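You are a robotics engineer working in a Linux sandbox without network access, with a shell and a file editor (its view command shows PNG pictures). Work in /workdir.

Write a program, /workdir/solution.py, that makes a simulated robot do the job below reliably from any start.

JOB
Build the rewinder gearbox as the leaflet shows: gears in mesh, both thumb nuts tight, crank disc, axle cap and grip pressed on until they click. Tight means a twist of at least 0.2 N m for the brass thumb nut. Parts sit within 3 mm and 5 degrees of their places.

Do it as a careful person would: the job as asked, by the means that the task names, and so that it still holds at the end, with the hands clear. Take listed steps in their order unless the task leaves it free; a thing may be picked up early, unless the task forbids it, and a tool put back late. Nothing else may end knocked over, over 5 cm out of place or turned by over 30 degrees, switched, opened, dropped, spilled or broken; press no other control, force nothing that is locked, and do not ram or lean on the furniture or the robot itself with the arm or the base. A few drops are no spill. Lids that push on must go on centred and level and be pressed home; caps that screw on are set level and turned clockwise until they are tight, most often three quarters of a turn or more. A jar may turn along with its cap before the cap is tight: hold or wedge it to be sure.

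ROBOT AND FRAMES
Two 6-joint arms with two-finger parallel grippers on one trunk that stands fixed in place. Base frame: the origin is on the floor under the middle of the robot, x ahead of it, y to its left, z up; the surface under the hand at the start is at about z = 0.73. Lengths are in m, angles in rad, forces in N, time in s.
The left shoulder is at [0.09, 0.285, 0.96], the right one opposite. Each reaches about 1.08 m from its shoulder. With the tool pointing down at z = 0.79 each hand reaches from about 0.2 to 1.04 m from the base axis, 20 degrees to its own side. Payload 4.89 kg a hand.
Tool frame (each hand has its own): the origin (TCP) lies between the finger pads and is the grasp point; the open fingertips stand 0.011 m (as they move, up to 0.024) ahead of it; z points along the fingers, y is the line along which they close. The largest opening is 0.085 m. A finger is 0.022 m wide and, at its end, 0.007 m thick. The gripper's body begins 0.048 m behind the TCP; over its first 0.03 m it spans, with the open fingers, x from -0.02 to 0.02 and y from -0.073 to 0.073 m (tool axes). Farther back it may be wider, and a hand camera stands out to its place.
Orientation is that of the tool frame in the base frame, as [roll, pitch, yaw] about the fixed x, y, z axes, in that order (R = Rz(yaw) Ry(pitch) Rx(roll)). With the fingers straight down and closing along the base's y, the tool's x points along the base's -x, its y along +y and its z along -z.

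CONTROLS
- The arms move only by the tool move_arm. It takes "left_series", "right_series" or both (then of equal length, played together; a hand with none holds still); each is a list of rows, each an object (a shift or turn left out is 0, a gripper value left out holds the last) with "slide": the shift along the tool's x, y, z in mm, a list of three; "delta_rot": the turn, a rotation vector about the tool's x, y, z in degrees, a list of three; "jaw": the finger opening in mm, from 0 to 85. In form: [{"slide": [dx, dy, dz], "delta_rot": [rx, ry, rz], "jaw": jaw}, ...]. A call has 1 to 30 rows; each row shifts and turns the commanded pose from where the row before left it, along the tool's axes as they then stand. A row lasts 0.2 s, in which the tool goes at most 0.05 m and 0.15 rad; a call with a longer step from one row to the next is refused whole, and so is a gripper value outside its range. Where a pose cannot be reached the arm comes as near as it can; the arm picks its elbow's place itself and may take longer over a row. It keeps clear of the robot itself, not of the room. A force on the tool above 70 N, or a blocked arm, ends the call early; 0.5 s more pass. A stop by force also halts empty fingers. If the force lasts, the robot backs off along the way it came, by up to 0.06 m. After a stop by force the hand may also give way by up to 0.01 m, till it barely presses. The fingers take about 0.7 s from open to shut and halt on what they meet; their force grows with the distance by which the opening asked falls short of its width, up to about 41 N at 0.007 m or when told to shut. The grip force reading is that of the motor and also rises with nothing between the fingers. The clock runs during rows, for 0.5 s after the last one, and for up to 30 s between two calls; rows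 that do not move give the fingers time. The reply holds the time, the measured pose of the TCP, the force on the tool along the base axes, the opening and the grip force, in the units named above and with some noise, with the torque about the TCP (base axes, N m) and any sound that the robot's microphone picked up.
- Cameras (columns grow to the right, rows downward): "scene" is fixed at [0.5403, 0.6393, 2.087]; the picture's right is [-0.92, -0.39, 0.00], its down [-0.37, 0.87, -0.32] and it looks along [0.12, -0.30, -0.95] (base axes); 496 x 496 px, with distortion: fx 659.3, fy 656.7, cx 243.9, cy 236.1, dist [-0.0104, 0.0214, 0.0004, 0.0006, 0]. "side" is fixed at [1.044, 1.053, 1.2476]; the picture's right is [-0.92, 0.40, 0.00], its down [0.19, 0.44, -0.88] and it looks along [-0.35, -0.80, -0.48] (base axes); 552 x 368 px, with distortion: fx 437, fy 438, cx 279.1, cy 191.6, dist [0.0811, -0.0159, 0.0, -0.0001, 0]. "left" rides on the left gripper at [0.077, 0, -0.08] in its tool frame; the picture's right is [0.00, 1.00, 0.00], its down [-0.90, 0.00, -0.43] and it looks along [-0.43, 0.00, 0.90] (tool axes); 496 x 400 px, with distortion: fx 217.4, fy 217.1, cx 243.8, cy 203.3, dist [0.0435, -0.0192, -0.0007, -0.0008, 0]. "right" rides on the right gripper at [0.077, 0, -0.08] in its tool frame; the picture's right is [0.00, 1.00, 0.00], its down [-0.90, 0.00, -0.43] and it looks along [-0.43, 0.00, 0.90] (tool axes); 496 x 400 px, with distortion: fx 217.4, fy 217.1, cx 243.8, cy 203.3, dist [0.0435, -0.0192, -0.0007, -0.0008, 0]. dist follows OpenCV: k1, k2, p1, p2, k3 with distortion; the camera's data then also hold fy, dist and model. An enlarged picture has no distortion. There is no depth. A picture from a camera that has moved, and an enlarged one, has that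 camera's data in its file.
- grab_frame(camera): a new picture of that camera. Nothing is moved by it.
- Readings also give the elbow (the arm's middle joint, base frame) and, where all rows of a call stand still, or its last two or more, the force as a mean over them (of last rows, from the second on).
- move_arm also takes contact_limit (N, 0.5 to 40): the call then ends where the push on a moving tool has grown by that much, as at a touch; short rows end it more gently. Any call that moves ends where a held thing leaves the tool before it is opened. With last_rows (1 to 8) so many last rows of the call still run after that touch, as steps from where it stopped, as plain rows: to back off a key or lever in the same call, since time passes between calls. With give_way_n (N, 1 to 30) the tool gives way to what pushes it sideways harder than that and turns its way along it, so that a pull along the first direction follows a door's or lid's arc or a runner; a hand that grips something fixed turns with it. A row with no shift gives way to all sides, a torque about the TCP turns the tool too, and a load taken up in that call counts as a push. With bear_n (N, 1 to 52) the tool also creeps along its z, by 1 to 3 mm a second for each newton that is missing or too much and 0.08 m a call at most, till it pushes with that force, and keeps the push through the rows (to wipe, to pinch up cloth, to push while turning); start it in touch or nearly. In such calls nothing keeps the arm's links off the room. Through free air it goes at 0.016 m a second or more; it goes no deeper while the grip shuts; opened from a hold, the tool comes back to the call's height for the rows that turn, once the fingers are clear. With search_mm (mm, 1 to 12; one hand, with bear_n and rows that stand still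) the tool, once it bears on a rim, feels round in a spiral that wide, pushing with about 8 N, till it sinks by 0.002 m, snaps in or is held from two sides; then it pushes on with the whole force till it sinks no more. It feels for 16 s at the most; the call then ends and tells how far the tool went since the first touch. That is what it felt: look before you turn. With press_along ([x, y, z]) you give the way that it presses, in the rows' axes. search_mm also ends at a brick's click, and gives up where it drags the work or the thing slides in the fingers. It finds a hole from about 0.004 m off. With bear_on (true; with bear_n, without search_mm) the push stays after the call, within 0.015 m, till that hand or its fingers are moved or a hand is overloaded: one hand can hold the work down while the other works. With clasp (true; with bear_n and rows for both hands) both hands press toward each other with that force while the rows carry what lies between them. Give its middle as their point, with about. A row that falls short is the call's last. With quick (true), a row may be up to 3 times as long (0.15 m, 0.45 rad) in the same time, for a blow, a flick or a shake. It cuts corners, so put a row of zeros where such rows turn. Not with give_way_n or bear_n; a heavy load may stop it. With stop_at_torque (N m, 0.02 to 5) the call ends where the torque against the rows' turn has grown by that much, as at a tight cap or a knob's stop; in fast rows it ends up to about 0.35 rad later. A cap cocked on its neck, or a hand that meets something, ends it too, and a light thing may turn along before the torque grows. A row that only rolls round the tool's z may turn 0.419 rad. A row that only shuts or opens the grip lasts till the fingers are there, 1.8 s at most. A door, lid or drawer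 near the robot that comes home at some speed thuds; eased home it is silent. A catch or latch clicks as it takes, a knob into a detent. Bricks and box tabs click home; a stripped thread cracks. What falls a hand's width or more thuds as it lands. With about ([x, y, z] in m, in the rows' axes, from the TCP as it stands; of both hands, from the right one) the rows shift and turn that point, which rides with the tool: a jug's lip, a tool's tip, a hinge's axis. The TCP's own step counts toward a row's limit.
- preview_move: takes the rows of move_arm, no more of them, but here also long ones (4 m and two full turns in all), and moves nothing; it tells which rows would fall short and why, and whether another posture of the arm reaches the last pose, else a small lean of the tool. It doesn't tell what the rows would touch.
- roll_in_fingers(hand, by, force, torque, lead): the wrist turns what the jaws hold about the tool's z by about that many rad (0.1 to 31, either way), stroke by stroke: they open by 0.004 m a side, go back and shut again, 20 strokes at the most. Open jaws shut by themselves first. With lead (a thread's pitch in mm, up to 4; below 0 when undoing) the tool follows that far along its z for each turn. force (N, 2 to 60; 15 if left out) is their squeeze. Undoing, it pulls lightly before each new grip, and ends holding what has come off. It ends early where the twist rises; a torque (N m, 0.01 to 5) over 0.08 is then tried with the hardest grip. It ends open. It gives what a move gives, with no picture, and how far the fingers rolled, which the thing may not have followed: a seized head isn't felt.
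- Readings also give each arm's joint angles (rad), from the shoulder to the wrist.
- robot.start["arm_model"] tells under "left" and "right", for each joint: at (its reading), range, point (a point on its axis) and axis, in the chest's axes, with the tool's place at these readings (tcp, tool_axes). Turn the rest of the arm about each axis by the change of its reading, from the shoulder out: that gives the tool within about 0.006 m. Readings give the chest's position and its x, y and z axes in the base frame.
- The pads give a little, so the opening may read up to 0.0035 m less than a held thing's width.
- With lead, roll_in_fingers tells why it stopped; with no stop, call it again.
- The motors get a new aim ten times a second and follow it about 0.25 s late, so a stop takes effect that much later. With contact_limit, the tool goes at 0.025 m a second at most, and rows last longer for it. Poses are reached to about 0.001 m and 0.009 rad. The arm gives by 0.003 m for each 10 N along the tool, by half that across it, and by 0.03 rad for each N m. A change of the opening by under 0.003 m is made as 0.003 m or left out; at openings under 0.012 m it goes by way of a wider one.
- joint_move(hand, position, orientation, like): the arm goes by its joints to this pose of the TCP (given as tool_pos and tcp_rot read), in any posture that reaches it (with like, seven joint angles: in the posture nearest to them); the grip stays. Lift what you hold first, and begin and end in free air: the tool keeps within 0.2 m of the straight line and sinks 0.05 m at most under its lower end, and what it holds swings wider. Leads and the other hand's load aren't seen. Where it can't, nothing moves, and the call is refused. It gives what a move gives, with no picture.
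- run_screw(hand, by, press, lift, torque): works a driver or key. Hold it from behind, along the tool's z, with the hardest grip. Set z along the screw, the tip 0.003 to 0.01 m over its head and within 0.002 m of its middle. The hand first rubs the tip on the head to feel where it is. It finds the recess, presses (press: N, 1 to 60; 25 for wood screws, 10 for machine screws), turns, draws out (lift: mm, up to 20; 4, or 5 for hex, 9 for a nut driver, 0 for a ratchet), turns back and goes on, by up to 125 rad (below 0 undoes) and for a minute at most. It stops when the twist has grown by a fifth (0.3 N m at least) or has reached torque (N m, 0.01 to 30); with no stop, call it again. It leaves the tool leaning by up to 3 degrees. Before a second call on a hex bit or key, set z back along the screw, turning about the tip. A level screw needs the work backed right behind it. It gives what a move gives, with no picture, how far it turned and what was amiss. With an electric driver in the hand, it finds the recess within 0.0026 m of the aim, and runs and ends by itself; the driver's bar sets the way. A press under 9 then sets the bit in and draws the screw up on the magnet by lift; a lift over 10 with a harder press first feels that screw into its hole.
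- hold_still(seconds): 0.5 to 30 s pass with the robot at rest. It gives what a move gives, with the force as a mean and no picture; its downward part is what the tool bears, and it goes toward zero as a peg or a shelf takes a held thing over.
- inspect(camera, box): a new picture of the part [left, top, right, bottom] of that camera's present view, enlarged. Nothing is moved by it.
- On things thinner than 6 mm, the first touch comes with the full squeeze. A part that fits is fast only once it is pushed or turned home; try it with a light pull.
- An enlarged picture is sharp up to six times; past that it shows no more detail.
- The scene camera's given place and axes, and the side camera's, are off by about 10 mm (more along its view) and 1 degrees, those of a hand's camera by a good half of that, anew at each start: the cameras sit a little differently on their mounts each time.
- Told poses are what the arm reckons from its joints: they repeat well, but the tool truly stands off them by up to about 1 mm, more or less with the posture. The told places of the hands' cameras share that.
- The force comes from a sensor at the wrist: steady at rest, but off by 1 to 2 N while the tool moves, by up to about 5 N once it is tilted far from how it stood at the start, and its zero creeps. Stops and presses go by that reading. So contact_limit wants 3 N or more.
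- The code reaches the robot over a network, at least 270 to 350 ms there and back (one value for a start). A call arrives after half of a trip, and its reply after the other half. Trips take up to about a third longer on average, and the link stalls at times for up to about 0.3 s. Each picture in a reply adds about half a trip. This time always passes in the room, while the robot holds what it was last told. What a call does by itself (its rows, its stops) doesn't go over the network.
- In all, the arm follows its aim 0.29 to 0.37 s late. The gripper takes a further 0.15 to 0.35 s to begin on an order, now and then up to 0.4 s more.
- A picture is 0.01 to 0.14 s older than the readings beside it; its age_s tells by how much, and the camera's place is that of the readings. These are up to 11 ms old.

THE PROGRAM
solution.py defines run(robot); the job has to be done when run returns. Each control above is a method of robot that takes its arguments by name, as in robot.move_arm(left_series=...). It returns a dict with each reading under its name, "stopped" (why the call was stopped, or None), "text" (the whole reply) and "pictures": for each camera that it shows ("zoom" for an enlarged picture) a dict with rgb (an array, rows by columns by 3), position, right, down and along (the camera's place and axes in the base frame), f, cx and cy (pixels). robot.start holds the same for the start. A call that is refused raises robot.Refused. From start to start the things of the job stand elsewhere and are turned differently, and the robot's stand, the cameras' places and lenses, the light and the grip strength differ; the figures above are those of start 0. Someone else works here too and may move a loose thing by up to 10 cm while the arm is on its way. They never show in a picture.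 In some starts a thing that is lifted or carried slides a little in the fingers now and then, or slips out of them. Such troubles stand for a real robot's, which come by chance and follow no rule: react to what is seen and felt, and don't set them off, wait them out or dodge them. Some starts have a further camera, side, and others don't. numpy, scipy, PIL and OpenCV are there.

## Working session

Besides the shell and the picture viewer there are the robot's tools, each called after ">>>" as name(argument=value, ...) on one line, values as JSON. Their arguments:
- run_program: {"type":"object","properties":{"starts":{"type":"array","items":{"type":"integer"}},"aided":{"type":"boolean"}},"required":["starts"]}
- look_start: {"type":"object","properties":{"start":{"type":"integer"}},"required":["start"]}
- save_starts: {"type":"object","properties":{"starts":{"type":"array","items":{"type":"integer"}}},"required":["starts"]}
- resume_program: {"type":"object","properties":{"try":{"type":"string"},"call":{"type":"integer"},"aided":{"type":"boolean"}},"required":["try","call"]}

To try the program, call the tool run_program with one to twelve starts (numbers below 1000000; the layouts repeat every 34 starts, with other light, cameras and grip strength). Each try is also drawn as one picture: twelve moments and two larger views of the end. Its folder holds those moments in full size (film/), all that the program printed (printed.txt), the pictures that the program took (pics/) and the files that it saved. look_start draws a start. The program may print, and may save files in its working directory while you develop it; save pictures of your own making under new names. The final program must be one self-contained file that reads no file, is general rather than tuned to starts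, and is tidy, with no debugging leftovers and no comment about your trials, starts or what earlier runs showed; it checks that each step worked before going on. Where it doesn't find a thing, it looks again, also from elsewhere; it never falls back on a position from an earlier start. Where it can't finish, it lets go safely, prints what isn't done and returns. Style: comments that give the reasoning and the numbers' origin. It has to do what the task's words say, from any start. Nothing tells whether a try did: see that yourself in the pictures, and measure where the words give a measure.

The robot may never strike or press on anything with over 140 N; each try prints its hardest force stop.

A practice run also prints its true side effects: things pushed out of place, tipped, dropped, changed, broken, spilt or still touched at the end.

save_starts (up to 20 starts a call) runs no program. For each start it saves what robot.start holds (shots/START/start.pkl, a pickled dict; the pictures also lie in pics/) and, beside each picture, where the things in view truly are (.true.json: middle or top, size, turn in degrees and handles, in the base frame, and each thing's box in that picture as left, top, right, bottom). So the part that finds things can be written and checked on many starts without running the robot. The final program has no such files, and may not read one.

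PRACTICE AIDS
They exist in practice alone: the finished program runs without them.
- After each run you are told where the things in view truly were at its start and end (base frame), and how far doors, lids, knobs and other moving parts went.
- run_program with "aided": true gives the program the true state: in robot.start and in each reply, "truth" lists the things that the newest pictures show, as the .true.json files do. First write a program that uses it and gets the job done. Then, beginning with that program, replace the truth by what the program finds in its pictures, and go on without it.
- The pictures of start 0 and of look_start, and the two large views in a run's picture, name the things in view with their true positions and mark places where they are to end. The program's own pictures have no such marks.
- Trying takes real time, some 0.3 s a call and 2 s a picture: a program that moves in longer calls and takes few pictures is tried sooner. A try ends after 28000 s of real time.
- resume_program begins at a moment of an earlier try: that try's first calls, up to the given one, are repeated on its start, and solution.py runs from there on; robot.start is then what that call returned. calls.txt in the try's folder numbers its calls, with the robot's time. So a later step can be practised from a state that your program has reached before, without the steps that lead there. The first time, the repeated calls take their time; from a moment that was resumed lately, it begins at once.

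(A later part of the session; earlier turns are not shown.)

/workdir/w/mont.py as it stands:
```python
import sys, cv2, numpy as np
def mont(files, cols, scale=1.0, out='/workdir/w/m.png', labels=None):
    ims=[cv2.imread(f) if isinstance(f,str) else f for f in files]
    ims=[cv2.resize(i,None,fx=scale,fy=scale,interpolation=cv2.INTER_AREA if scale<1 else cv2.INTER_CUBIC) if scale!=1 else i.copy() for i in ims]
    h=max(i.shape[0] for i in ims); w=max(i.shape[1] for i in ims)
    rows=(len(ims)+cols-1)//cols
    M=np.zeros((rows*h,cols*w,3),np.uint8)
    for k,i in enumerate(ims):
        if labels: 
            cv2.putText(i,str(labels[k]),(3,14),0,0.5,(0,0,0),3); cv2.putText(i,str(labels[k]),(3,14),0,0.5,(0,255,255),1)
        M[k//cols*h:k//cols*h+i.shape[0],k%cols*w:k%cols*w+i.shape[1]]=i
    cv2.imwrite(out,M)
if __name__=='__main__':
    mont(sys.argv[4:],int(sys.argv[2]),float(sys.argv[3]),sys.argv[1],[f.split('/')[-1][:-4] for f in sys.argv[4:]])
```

View /workdir/w/scenes0.png

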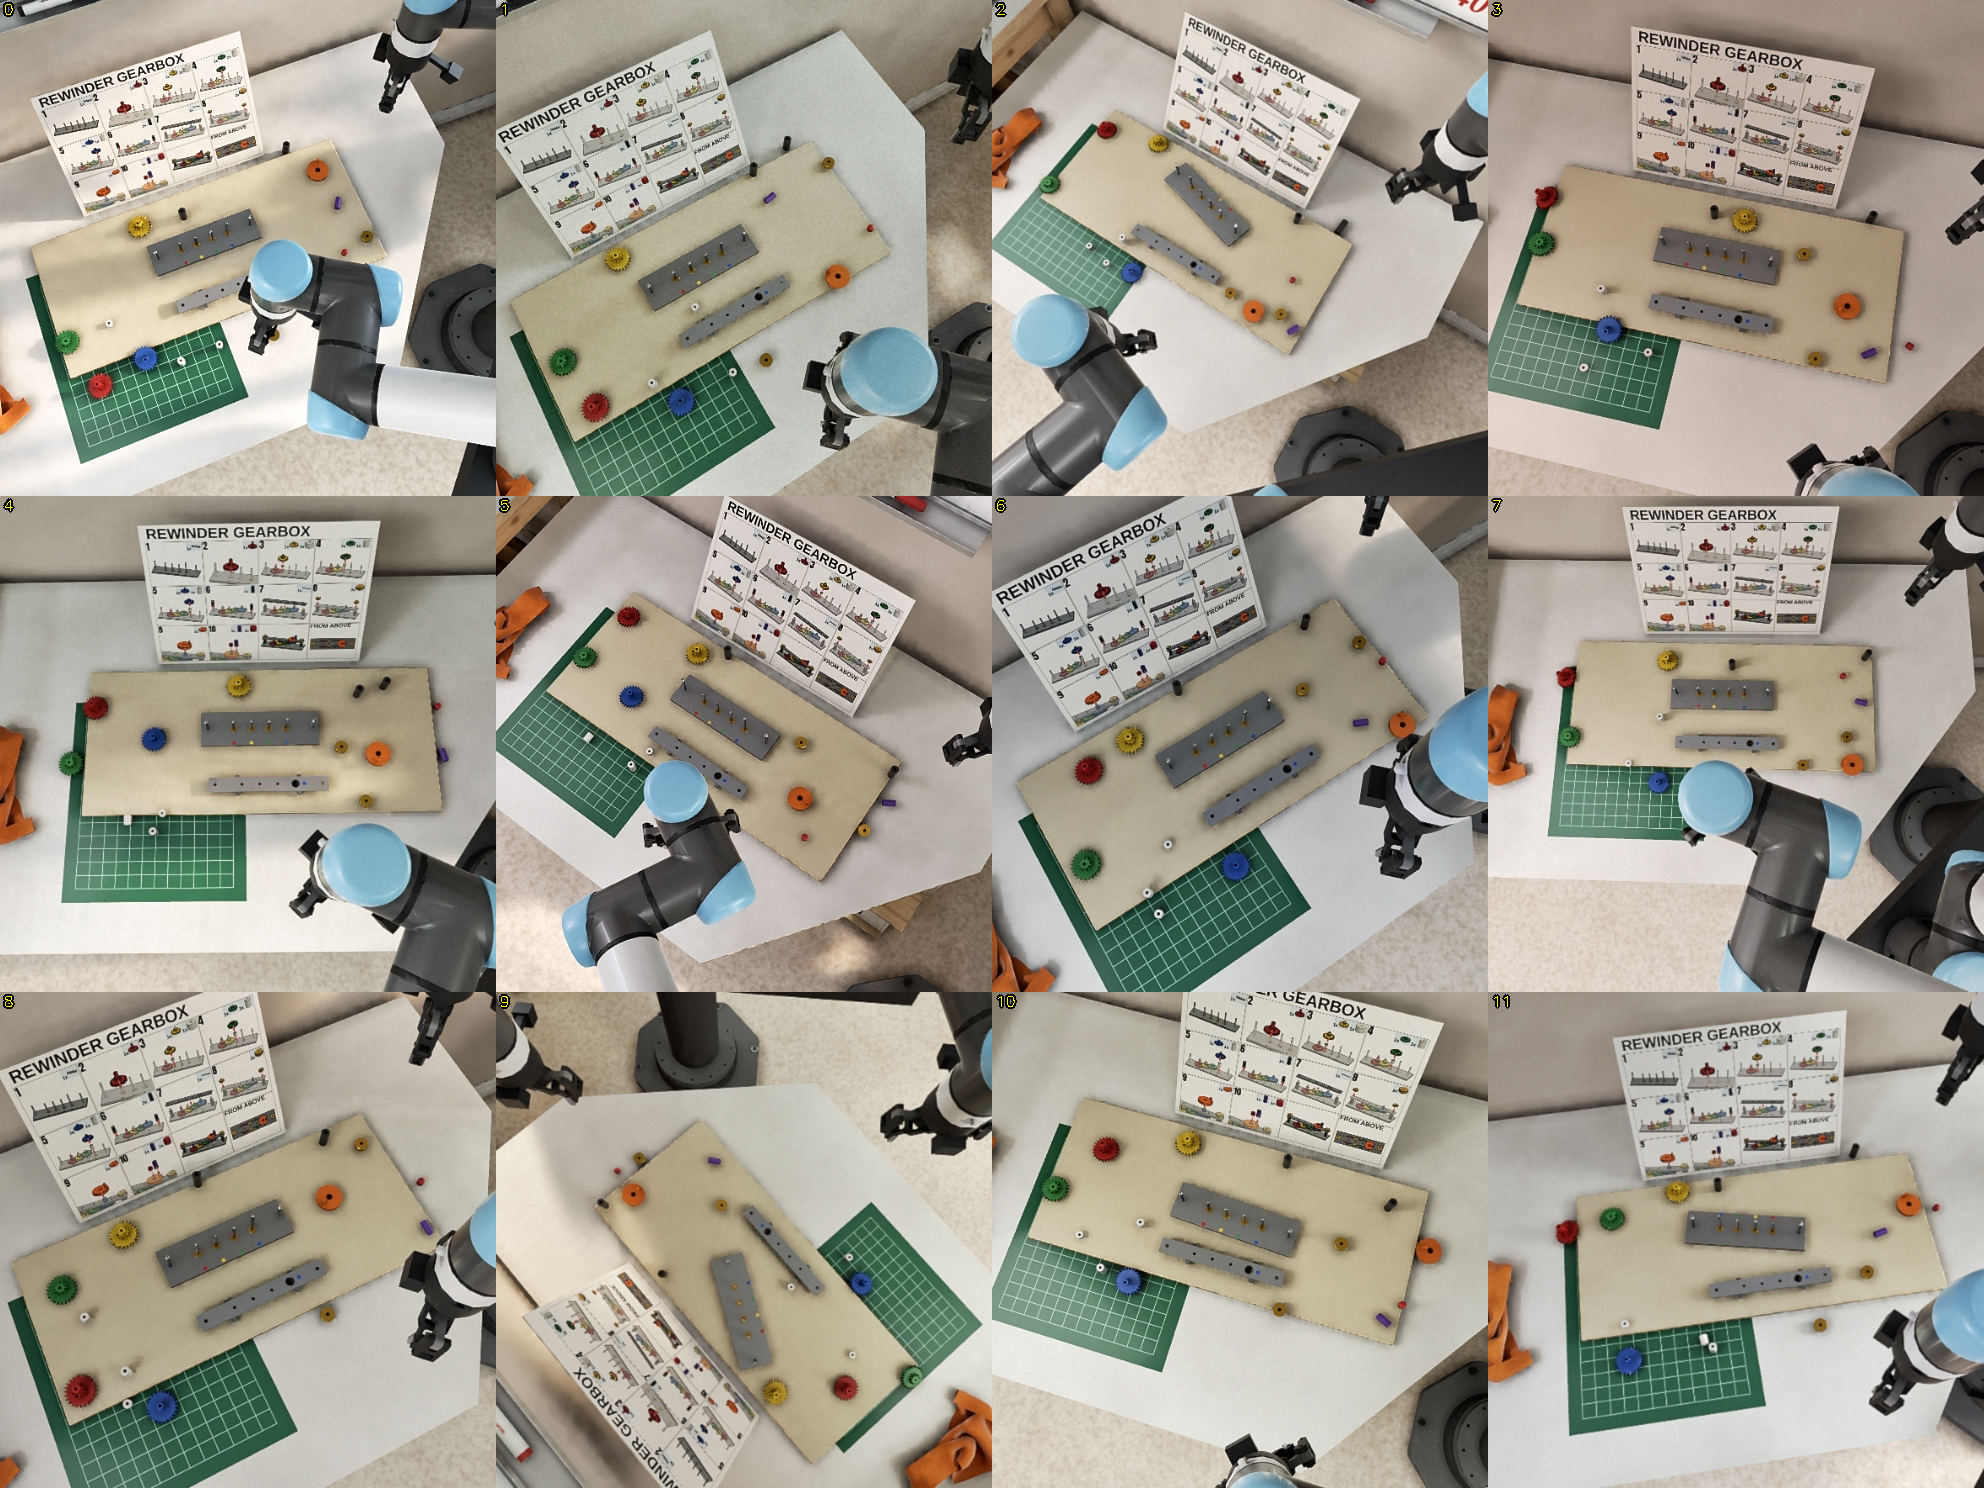

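View /workdir/w/scenes1.png

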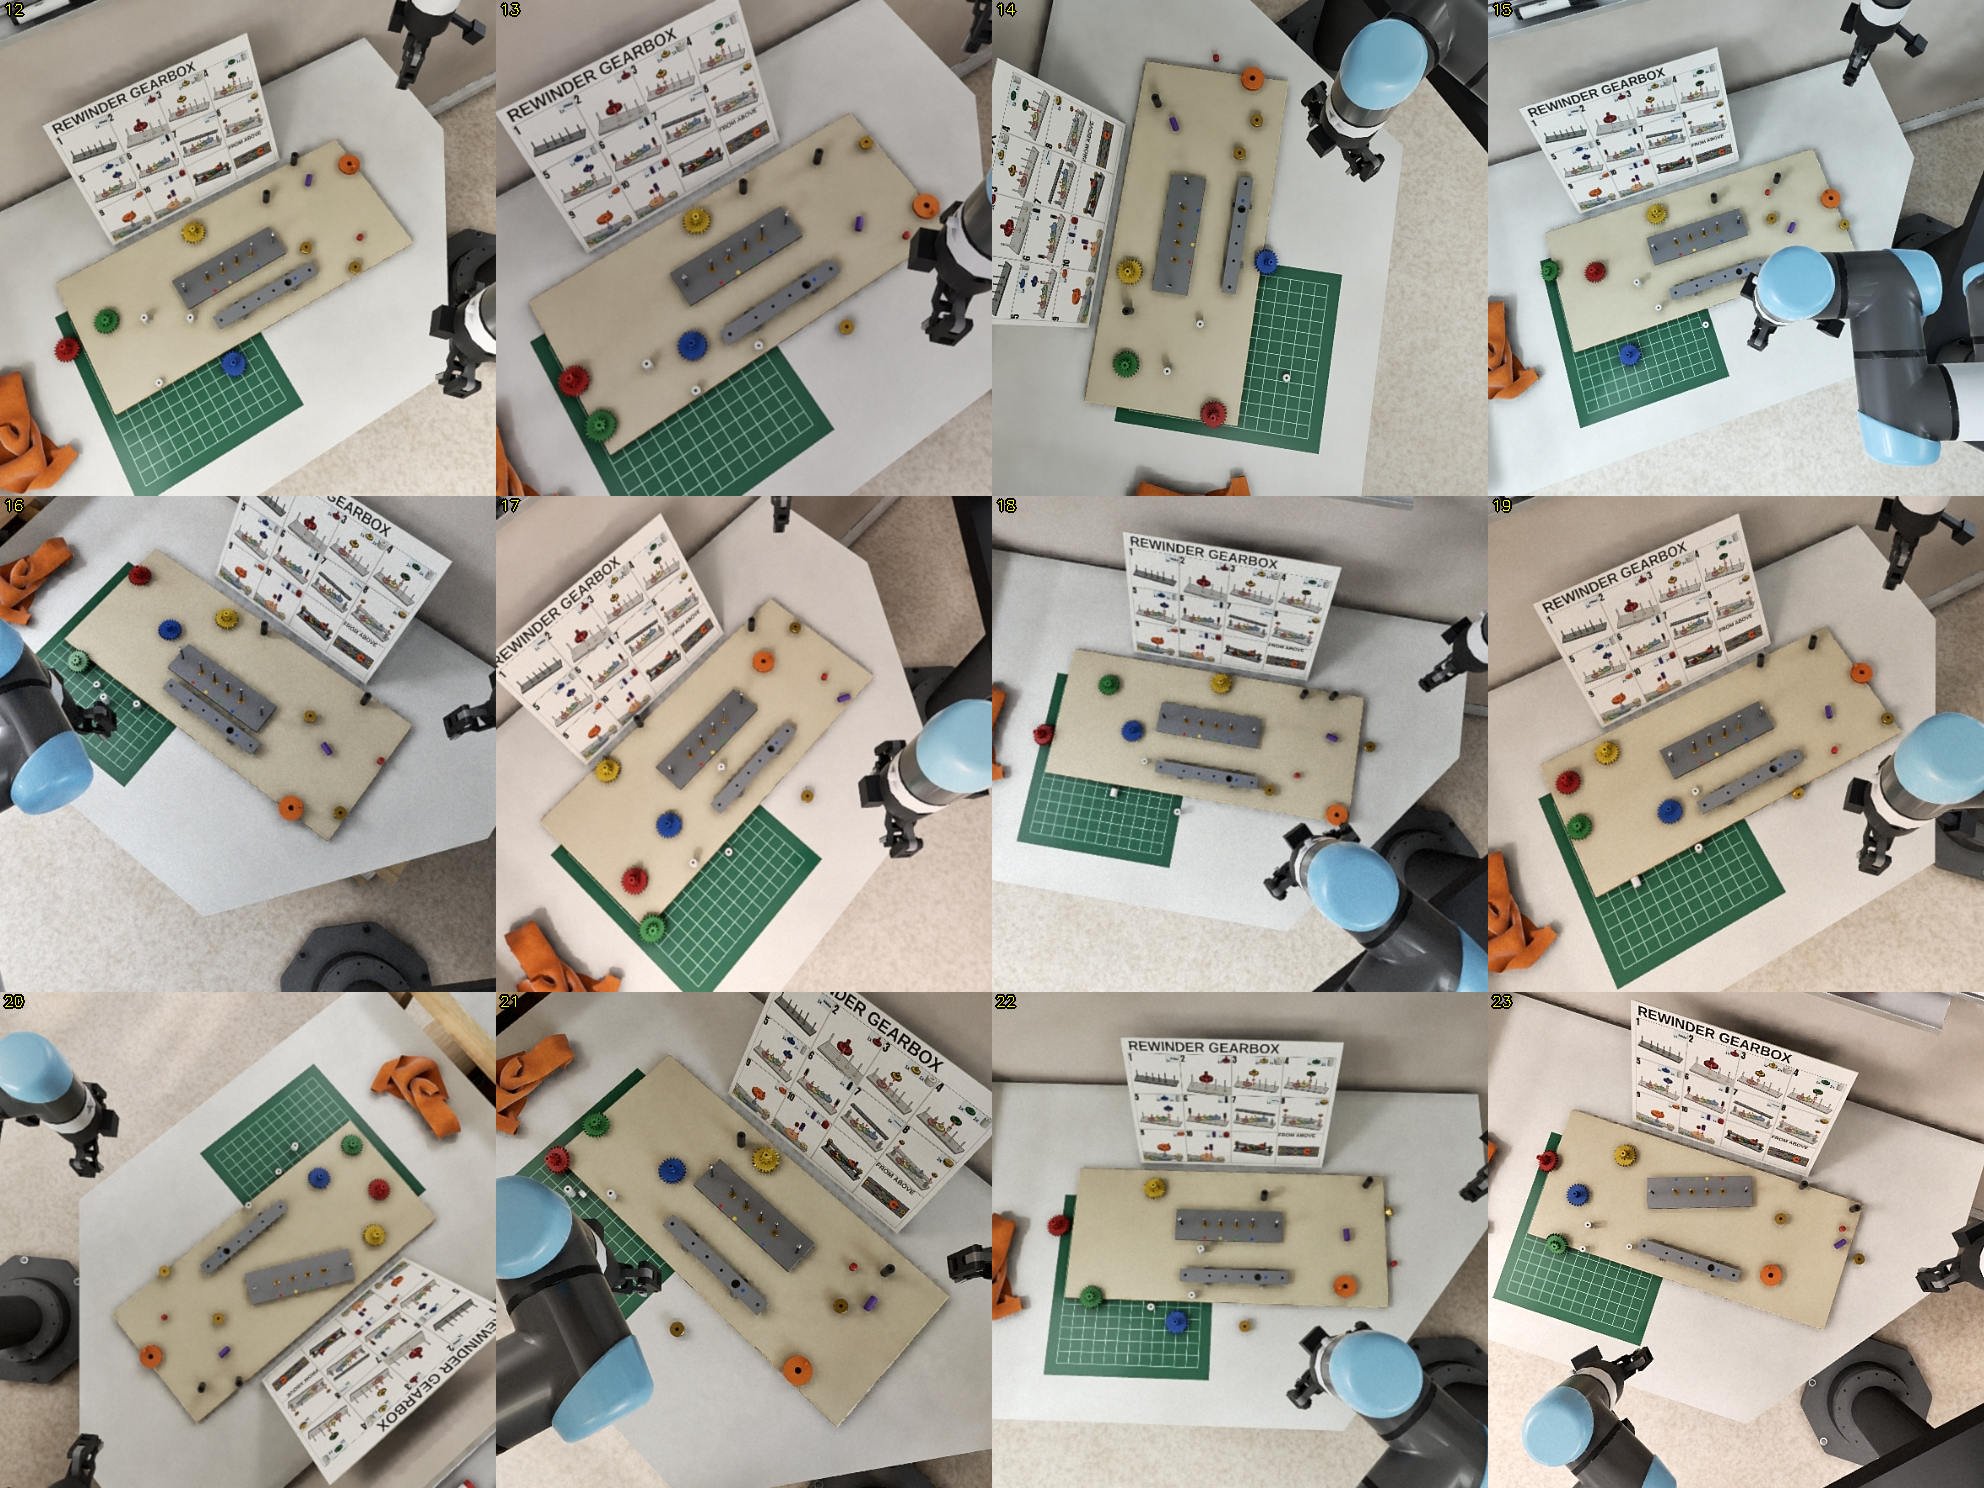

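View /workdir/w/scenes2.png

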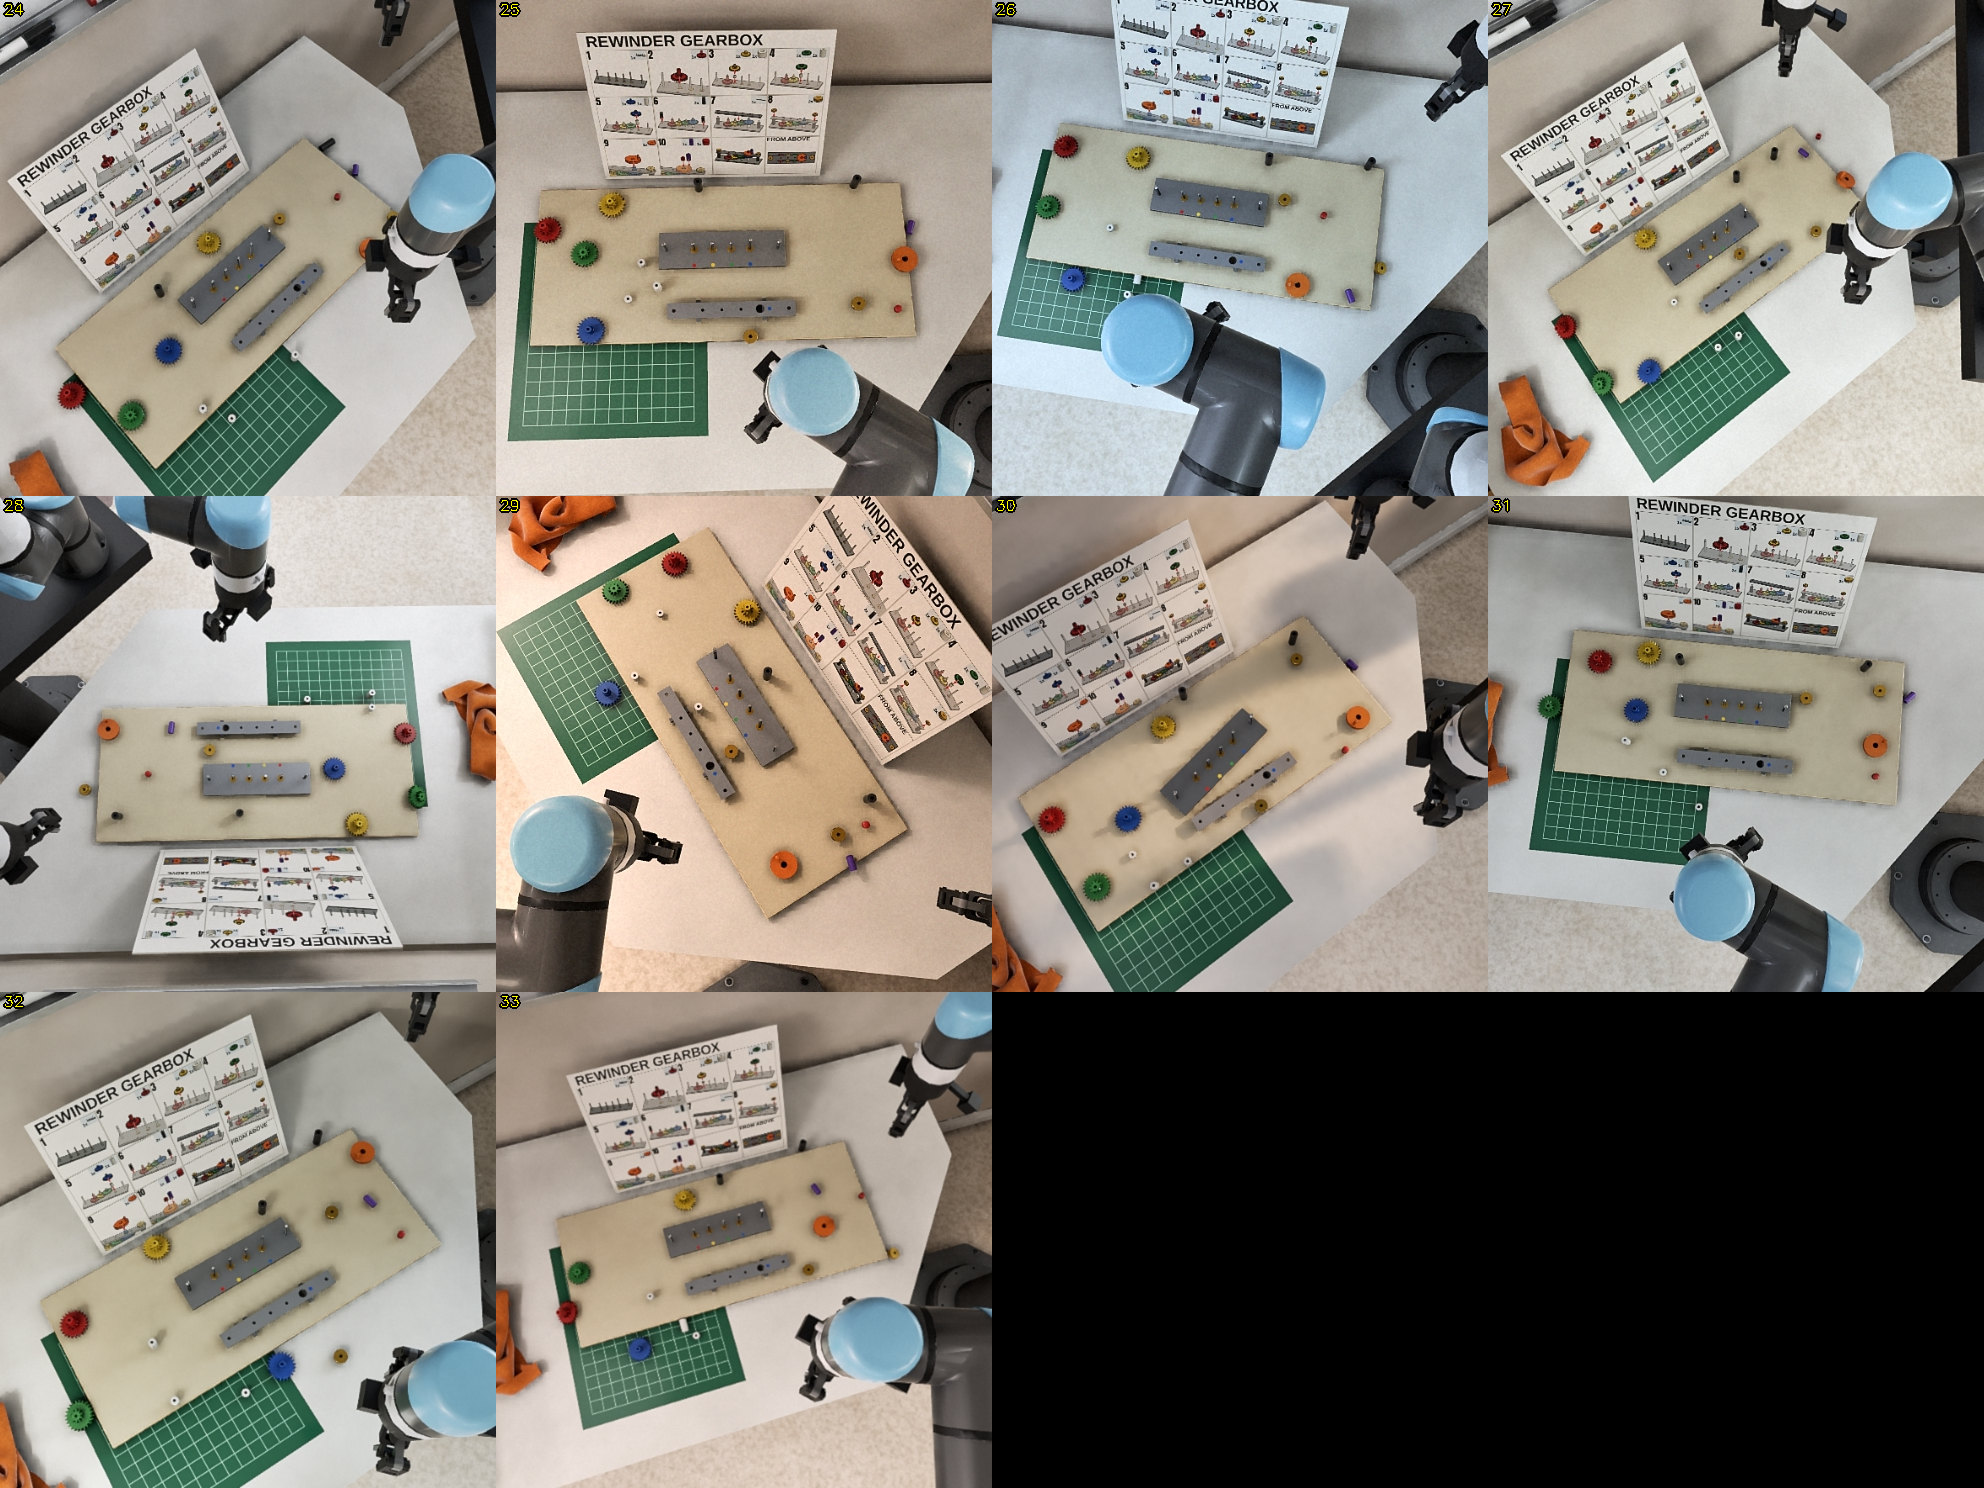

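```bash
cd /workdir; cat > w/tab.py <<'E'
import json,glob,pickle,numpy as np
for s in range(34):
    T={}
    th=json.load(open(f'shots/{s}/pics/000_scene.true.json'))['things']
    d=pickle.load(open(f'shots/{s}/start.pkl','rb'))
    b=th[0]
    out=[]
    for t in th:
        if t['tilt']>1: out.append(f"{t['name']}({t['size'][2]}):{t['tilt']}")
    print(s,len(th),b['centre'],b['yaw'],b['foot_top_z'],'bridge',[ (t['yaw'],t['foot_top_z']) for t in th if t['name']=='gearbox bridge'],d['chest position'],list(d['pictures']),'\n    ',out)
E
python3 w/tab.py
```

```text
0 16 [0.801, 0.26, 0.777] -135.0 [0.742, 0.812] bridge [(-135.0, [0.751, 0.757])] [-0.0001, 0.0, 0.9598] ['scene', 'right', 'left', 'side'] 
     ['train gear(0.027):17', 'crank grip(0.027):90']
1 16 [0.907, 0.083, 0.777] -135.0 [0.742, 0.812] bridge [(-135.0, [0.751, 0.757])] [-0.0, -0.0002, 0.9599] ['scene', 'right', 'left', 'side'] 
     ['crank grip(0.027):90']
2 16 [0.785, 0.27, 0.777] 30.0 [0.742, 0.812] bridge [(-135.0, [0.751, 0.757])] [-0.0001, 0.0, 0.9601] ['scene', 'right', 'left', 'side'] 
     ['gearbox pillar(0.038):90', 'crank grip(0.027):90']
3 16 [0.801, 0.33, 0.777] -135.0 [0.742, 0.812] bridge [(-135.0, [0.751, 0.757])] [-0.0001, 0.0001, 0.96] ['scene', 'right', 'left', 'side'] 
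     ['train gear(0.036):20', 'train gear(0.027):20', 'axle cap(0.013):90', 'crank grip(0.027):90']
4 16 [0.766, 0.295, 0.777] -135.0 [0.742, 0.812] bridge [(-135.0, [0.751, 0.757])] [-0.0, 0.0, 0.9601] ['scene', 'right', 'left', 'side'] 
     ['medium gear spacer(0.018):90', 'crank grip(0.027):90']
5 16 [0.801, 0.33, 0.777] -135.0 [0.742, 0.812] bridge [(-135.0, [0.751, 0.757])] [0.0001, 0.0001, 0.9601] ['scene', 'right', 'left', 'side'] 
     ['medium gear spacer(0.018):90', 'brass thumb nut(0.013):23', 'crank grip(0.027):90']
6 16 [0.73, 0.33, 0.777] -135.0 [0.742, 0.812] bridge [(-135.0, [0.751, 0.757])] [-0.0, -0.0001, 0.9597] ['scene', 'right', 'left', 'side'] 
     ['crank grip(0.027):90']
7 16 [0.73, 0.33, 0.777] -135.0 [0.742, 0.812] bridge [(-135.0, [0.751, 0.757])] [-0.0001, -0.0, 0.96] ['scene', 'right', 'left', 'side'] 
     ['train gear(0.036):15', 'crank grip(0.027):90']
8 16 [0.766, 0.366, 0.777] -135.0 [0.742, 0.812] bridge [(-135.0, [0.751, 0.757])] [-0.0, -0.0001, 0.96] ['scene', 'right', 'left', 'side'] 
     ['crank grip(0.027):90']
9 16 [0.877, 0.215, 0.777] -160.0 [0.742, 0.812] bridge [(-135.0, [0.751, 0.757])] [0.0, 0.0003, 0.96] ['scene', 'right', 'left', 'side'] 
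     ['train gear(0.017):24', 'train gear(0.027):14', 'crank grip(0.027):90']
10 16 [0.771, 0.41, 0.777] -138.0 [0.742, 0.812] bridge [(-135.0, [0.751, 0.757])] [0.0001, -0.0, 0.96] ['scene', 'right', 'left', 'side'] 
     ['train gear(0.027):14', 'crank disc(0.028):15', 'crank grip(0.027):90']
11 16 [0.742, 0.34, 0.777] 33.0 [0.742, 0.812] bridge [(-135.0, [0.751, 0.757])] [-0.0001, -0.0, 0.9601] ['scene', 'right', 'left', 'side'] 
     ['train gear(0.036):16', 'medium gear spacer(0.018):90', 'crank grip(0.027):90']
12 16 [0.798, 0.359, 0.777] -134.0 [0.742, 0.812] bridge [(-135.0, [0.751, 0.757])] [0.0001, 0.0, 0.96] ['scene', 'right', 'left', 'side'] 
     ['crank grip(0.027):90']
13 16 [0.837, 0.224, 0.777] -135.0 [0.742, 0.812] bridge [(-135.0, [0.751, 0.757])] [-0.0001, -0.0, 0.96] ['scene', 'right', 'left', 'side'] 
     ['crank grip(0.027):90']
14 16 [0.766, 0.295, 0.777] -135.0 [0.742, 0.812] bridge [(-135.0, [0.751, 0.757])] [-0.0001, -0.0, 0.96] ['scene', 'right', 'left', 'side'] 
     ['train gear(0.027):21', 'crank grip(0.027):90']
15 16 [0.73, 0.401, 0.777] -135.0 [0.742, 0.812] bridge [(-135.0, [0.751, 0.757])] [0.0, -0.0, 0.9601] ['scene', 'right', 'left', 'side'] 
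     ['train gear(0.017):22', 'crank grip(0.027):90']
16 16 [0.773, 0.301, 0.777] -135.0 [0.742, 0.812] bridge [(-135.0, [0.751, 0.757])] [-0.0002, 0.0001, 0.96] ['scene', 'right', 'left', 'side'] 
     ['short gear spacer(0.009):180', 'train gear(0.017):15', 'crank grip(0.027):90']
17 16 [0.801, 0.26, 0.777] -135.0 [0.742, 0.812] bridge [(-135.0, [0.751, 0.757])] [0.0, -0.0, 0.96] ['scene', 'right', 'left', 'side'] 
     ['short gear spacer(0.009):180', 'train gear(0.017):22', 'crank grip(0.027):90']
18 16 [0.766, 0.366, 0.777] -135.0 [0.742, 0.812] bridge [(-135.0, [0.751, 0.757])] [0.0, 0.0001, 0.9599] ['scene', 'right', 'left', 'side'] 
     ['train gear(0.036):14', 'medium gear spacer(0.018):90', 'crank grip(0.027):90']
19 16 [0.801, 0.26, 0.777] -135.0 [0.742, 0.812] bridge [(-135.0, [0.751, 0.757])] [0.0001, -0.0, 0.96] ['scene', 'right', 'left', 'side'] 
     ['medium gear spacer(0.018):90', 'brass thumb nut(0.013):56', 'crank grip(0.027):90']
20 16 [0.875, 0.218, 0.777] 19.0 [0.742, 0.812] bridge [(-135.0, [0.751, 0.757])] [-0.0, 0.0001, 0.96] ['scene', 'right', 'left', 'side'] 
     ['crank grip(0.027):90']
21 16 [0.73, 0.33, 0.777] -135.0 [0.742, 0.812] bridge [(-135.0, [0.751, 0.757])] [0.0, -0.0, 0.9601] ['scene', 'right', 'left', 'side'] 
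     ['train gear(0.036):25', 'short gear spacer(0.009):90', 'crank grip(0.027):90']
22 16 [0.837, 0.224, 0.777] -135.0 [0.742, 0.812] bridge [(-135.0, [0.751, 0.757])] [-0.0002, -0.0001, 0.9598] ['scene', 'right', 'left', 'side'] 
     ['brass thumb nut(0.013):55', 'crank grip(0.027):90']
23 16 [0.871, 0.205, 0.777] 64.0 [0.742, 0.812] bridge [(-135.0, [0.751, 0.757])] [-0.0001, 0.0, 0.9601] ['scene', 'right', 'left', 'side'] 
     ['train gear(0.036):21', 'train gear(0.017):28', 'crank grip(0.027):90']
24 16 [0.73, 0.401, 0.777] -135.0 [0.742, 0.812] bridge [(-135.0, [0.751, 0.757])] [-0.0, 0.0001, 0.96] ['scene', 'right', 'left', 'side'] 
     ['gearbox pillar(0.038):90', 'crank grip(0.027):90']
25 16 [0.801, 0.26, 0.777] -135.0 [0.742, 0.812] bridge [(-135.0, [0.751, 0.757])] [0.0003, -0.0001, 0.9599] ['scene', 'right', 'left', 'side'] 
     ['crank grip(0.027):90']
26 16 [0.73, 0.337, 0.777] -136.0 [0.742, 0.812] bridge [(-136.0, [0.751, 0.757])] [0.0, 0.0001, 0.9599] ['scene', 'right', 'left', 'side'] 
     ['medium gear spacer(0.018):90', 'brass thumb nut(0.013):30', 'crank grip(0.027):90']
27 16 [0.73, 0.33, 0.777] -135.0 [0.742, 0.812] bridge [(-135.0, [0.751, 0.757])] [0.0001, -0.0001, 0.96] ['scene', 'right', 'left', 'side'] 
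     ['train gear(0.036):22', 'train gear(0.017):23', 'crank disc(0.028):28', 'axle cap(0.013):180', 'crank grip(0.027):90']
28 16 [0.73, 0.33, 0.777] -135.0 [0.742, 0.812] bridge [(-135.0, [0.751, 0.757])] [-0.0001, -0.0001, 0.9599] ['scene', 'right', 'left', 'side'] 
     ['train gear(0.017):28', 'brass thumb nut(0.013):180', 'crank grip(0.027):90']
29 16 [0.801, 0.26, 0.777] -135.0 [0.742, 0.812] bridge [(-135.0, [0.751, 0.757])] [-0.0003, 0.0001, 0.96] ['scene', 'right', 'left', 'side'] 
     ['crank grip(0.027):90']
30 16 [0.742, 0.385, 0.777] -123.0 [0.742, 0.812] bridge [(-135.0, [0.751, 0.757])] [-0.0002, -0.0001, 0.96] ['scene', 'right', 'left', 'side'] 
     ['crank grip(0.027):90']
31 16 [0.837, 0.295, 0.777] -135.0 [0.742, 0.812] bridge [(-135.0, [0.751, 0.757])] [-0.0001, -0.0, 0.96] ['scene', 'right', 'left', 'side'] 
     ['crank grip(0.027):90']
32 16 [0.766, 0.366, 0.777] -135.0 [0.742, 0.812] bridge [(-135.0, [0.751, 0.757])] [0.0, 0.0002, 0.9602] ['scene', 'right', 'left', 'side'] 
     ['train gear(0.017):14', 'crank grip(0.027):90']
33 16 [0.801, 0.33, 0.777] -135.0 [0.742, 0.812] bridge [(-135.0, [0.751, 0.757])] [-0.0, -0.0001, 0.96] ['scene', 'right', 'left', 'side'] 
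     ['train gear(0.036):20', 'tall gear spacer(0.027):90', 'brass thumb nut(0.013):24', 'crank grip(0.027):90']
```

```bash
cd /workdir; cat > solution.py <<'E'
import numpy as np
def run(robot):
    print(robot.start.keys())
    print([a for a in dir(robot) if not a.startswith('_')])
    for box in ([70,20,160,110],[160,20,250,110],[250,20,345,110],[90,95,180,185],[170,95,260,185],[250,95,340,185],[70,20,345,190],[150,215,300,285],[160,285,310,340]):
        r=robot.inspect(camera='scene',box=box)
        z=r['pictures']['zoom']
        print({k:(v.shape if k=='rgb' else v) for k,v in z.items()}, r['clock'] if 'clock' in r else None)
    print(r['text']); print(r.keys())
E
```

```text
(no output)
```

>>> run_program(starts=[25], aided=true)

```text
start 25: the program ran to its end; ended at 5 s after 9 calls; force stops 0; side effects: none; picture: runs/003_start25/film.png
truly, at the start (base frame, m): gearbox base middle [0.801, 0.26, 0.777], turned -135.0 degrees; train gear middle [1.066, 0.46, 0.76], turned 139.0 degrees; short gear spacer middle [0.86, 0.445, 0.746], turned 19.0 degrees; train gear middle [1.015, 0.341, 0.755], turned -51.0 degrees; medium gear spacer middle [0.89, 0.382, 0.751], turned 164.0 degrees; train gear middle [0.981, 0.443, 0.75], turned -59.0 degrees; tall gear spacer middle [0.836, 0.393, 0.755], turned 153.0 degrees; train gear middle [0.867, 0.532, 0.755], turned 35.0 degrees; gearbox pillar middle [0.92, 0.202, 0.761], turned -41.0 degrees; gearbox pillar middle [0.707, -0.011, 0.761], turned -100.0 degrees; gearbox bridge middle [0.709, 0.33, 0.754], turned -135.0 degrees; brass thumb nut middle [0.651, 0.342, 0.748], turned 30.0 degrees; brass thumb nut middle [0.549, 0.162, 0.748], turned 136.0 degrees; crank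 disc middle [0.541, 0.037, 0.756], turned 61.0 degrees; axle cap middle [0.491, 0.119, 0.749], turned 106.0 degrees; crank grip middle [0.572, -0.023, 0.736], turned -153.0 degrees
truly, at the end (base frame, m): gearbox base middle [0.801, 0.26, 0.777], turned -135.0 degrees; train gear middle [1.066, 0.46, 0.76], turned 139.0 degrees; short gear spacer middle [0.86, 0.445, 0.746], turned 19.0 degrees; train gear middle [1.015, 0.341, 0.755], turned -51.0 degrees; medium gear spacer middle [0.89, 0.382, 0.751], turned 164.0 degrees; train gear middle [0.981, 0.443, 0.75], turned -59.0 degrees; tall gear spacer middle [0.836, 0.393, 0.755], turned 153.0 degrees; train gear middle [0.867, 0.532, 0.755], turned 35.0 degrees; gearbox pillar middle [0.92, 0.202, 0.761], turned -41.0 degrees; gearbox pillar middle [0.707, -0.011, 0.761], turned -100.0 degrees; gearbox bridge middle [0.709, 0.33, 0.754], turned -135.0 degrees; brass thumb nut middle [0.651, 0.342, 0.748], turned 30.0 degrees; brass thumb nut middle [0.549, 0.162, 0.748], turned 136.0 degrees; crank disc middle [0.541, 0.037, 0.756], turned 61.0 degrees; axle cap middle [0.491, 0.119, 0.749], turned 106.0 degrees; crank grip middle [0.572, -0.023, 0.736], turned -153.0 degrees
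tion': array([0.5954, 0.4581, 1.7963]), 'right': array([-0.7212, -0.6928,  0.    ]), 'down': array([-0.6668,  0.6941, -0.2713]), 'along': array([ 0.188 , -0.1957, -0.9625]), 'f': 3217.9, 'cx': 954.5, 'cy': 1189.3, 'age_s': 0.087, 'rgb': (496, 496, 3)} None
{'position': array([0.5954, 0.4581, 1.7963]), 'right': array([-0.7212, -0.6928,  0.    ]), 'down': array([-0.6668,  0.6941, -0.2713]), 'along': array([ 0.188 , -0.1957, -0.9625]), 'f': 3217.9, 'cx': 461.2, 'cy': 1188.8, 'age_s': 0.075, 'rgb': (496, 496, 3)} None
{'position': array([0.5954, 0.4581, 1.7963]), 'right': array([-0.7212, -0.6928,  0.    ]), 'down': array([-0.6668,  0.6941, -0.2713]), 'along': array([ 0.188 , -0.1957, -0.9625]), 'f': 3069.2, 'cx': -31.8, 'cy': 1145.1, 'age_s': 0.054, 'rgb': (496, 496, 3)} None
{'position': array([0.5954, 0.4581, 1.7963]), 'right': array([-0.7212, -0.6928,  0.    ]), 'down': array([-0.6668,  0.6941, -0.2713]), 'along': array([ 0.188 , -0.1957, -0.9625]), 'f': 3220.9, 'cx': 844.8, 'cy': 776.7, 'age_s': 0.072, 'rgb': (496, 496, 3)} None
{'position': array([0.5954, 0.4581, 1.7963]), 'right': array([-0.7212, -0.6928,  0.    ]), 'down': array([-0.6668,  0.6941, -0.2713]), 'along': array([ 0.188 , -0.1957, -0.9625]), 'f': 3223.9, 'cx': 406.7, 'cy': 777.0, 'age_s': 0.074, 'rgb': (496, 496, 3)} None
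{'position': array([0.5954, 0.4581, 1.7963]), 'right': array([-0.7212, -0.6928,  0.    ]), 'down': array([-0.6668,  0.6941, -0.2713]), 'along': array([ 0.188 , -0.1957, -0.9625]), 'f': 3223.9, 'cx': -32.3, 'cy': 777.0, 'age_s': 0.062, 'rgb': (496, 496, 3)} None
{'position': array([0.5954, 0.4581, 1.7963]), 'right': array([-0.7212, -0.6928,  0.    ]), 'down': array([-0.6668,  0.6941, -0.2713]), 'along': array([ 0.188 , -0.1957, -0.9625]), 'f': 1059.2, 'cx': 313.8, 'cy': 474.6, 'age_s': 0.044, 'rgb': (496, 496, 3)} None
{'position': array([0.5954, 0.4581, 1.7963]), 'right': array([-0.7212, -0.6928,  0.    ]), 'down': array([-0.6668,  0.6941, -0.2713]), 'along': array([ 0.188 , -0.1957, -0.9625]), 'f': 1944.2, 'cx': 310.5, 'cy': 201.8, 'age_s': 0.069, 'rgb': (496, 496, 3)} None
{'position': array([0.5954, 0.4581, 1.7963]), 'right': array([-0.7212, -0.6928,  0.    ]), 'down': array([-0.6668,  0.6941, -0.2713]), 'along': array([ 0.188 , -0.1957, -0.9625]), 'f': 1945.2, 'cx': 277.4, 'cy': -5.8, 'age_s': 0.06, 'rgb': (496, 496, 3)} None
3.31 times; it has an f, cx and cy of its own
dict_keys(['stopped', 'text', '3.31 times; it has an f, cx and cy of its own', 'truth', 'pictures'])
```

```bash
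cd /workdir; ls -R runs/003_start25; cat runs/003_start25/calls.txt; head -c 1500 runs/003_start25/printed.txt; python3 w/mont.py w/m.png 3 1.0 runs/003_start25/pics/00[1-6]_*.png
```

```text
runs/003_start25:
calls.txt
film
film.png
pics
printed.txt
solution.py

runs/003_start25/film:
00_0s.png
01_0s.png
02_0s.png
03_0s.png
04_0s.png
05_0s.png
06_5s.png
07_5s.png
08_5s.png
09_5s.png
10_5s.png
11_5s.png

runs/003_start25/pics:
000_left.json
000_left.png
000_right.json
000_right.png
000_scene.json
000_scene.png
000_side.json
000_side.png
001_zoom.json
001_zoom.png
002_zoom.json
002_zoom.png
003_zoom.json
003_zoom.png
004_zoom.json
004_zoom.png
005_zoom.json
005_zoom.png
006_zoom.json
006_zoom.png
007_zoom.json
007_zoom.png
008_zoom.json
008_zoom.png
009_zoom.json
009_zoom.png
1 0.2 s inspect
2 0.8 s inspect
3 1.3 s inspect
4 1.8 s inspect
5 2.4 s inspect
6 2.9 s inspect
7 3.5 s inspect
8 4.0 s inspect
9 4.6 s inspect
dict_keys(['stopped', 'text', 'clock', 'left_tool_pos', 'left_tcp_rot', 'left_wrist_force', 'left_moment', 'left_width', 'left_grasp_force', 'left_joint angles', 'left_elbow', 'right_tool_pos', 'right_tcp_rot', 'right_wrist_force', 'right_moment', 'right_width', 'right_grasp_force', 'right_joint angles', 'right_elbow', 'chest position', 'chest axes', 'truth', 'pictures', 'arm_model'])
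['Refused', 'start']
{'position': array([0.5954, 0.4581, 1.7963]), 'right': array([-0.7212, -0.6928,  0.    ]), 'down': array([-0.6668,  0.6941, -0.2713]), 'along': array([ 0.188 , -0.1957, -0.9625]), 'f': 3217.9, 'cx': 954.5, 'cy': 1189.3, 'age_s': 0.087, 'rgb': (496, 496, 3)} None
{'position': array([0.5954, 0.4581, 1.7963]), 'right': array([-0.7212, -0.6928,  0.    ]), 'down': array([-0.6668,  0.6941, -0.2713]), 'along': array([ 0.188 , -0.1957, -0.9625]), 'f': 3217.9, 'cx': 461.2, 'cy': 1188.8, 'age_s': 0.075, 'rgb': (496, 496, 3)} None
{'position': array([0.5954, 0.4581, 1.7963]), 'right': array([-0.7212, -0.6928,  0.    ]), 'down': array([-0.6668,  0.6941, -0.2713]), 'along': array([ 0.188 , -0.1957, -0.9625]), 'f': 3069.2, 'cx': -31.8, 'cy': 1145.1, 'age_s': 0.054, 'rgb': (496, 496, 3)} None
{'position': array([0.5954, 0.4581, 1.7963]), 'right': array([-0.7212, -0.6928,  0.    ]), 'down': array([-0.6668,  0.6941, -0.2713]), 'along': array([ 0.188 , -0.1957, -0.9625]), 'f': 3220.9, 'cx': 844.8, 'cy': 776.7, 'age_s': 0.072, 'rgb': (496, 496, 3)} None
{'position': array([0.5954, 0.4581, 1.79
```

View /workdir/w/m.png

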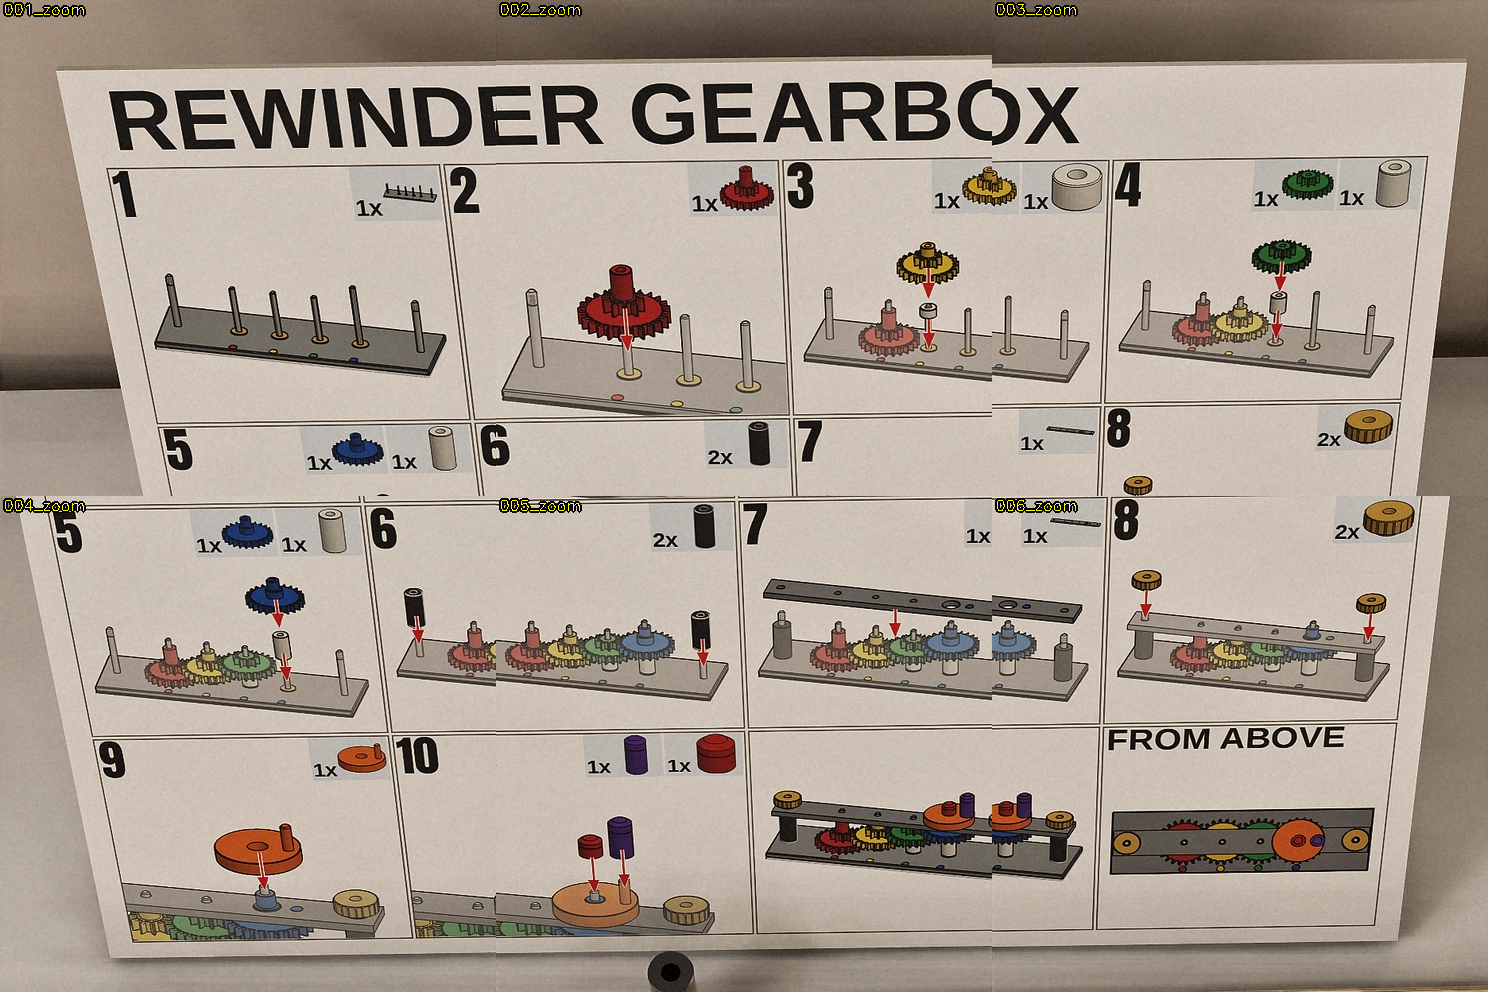

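View /workdir/runs/003_start25/film.png

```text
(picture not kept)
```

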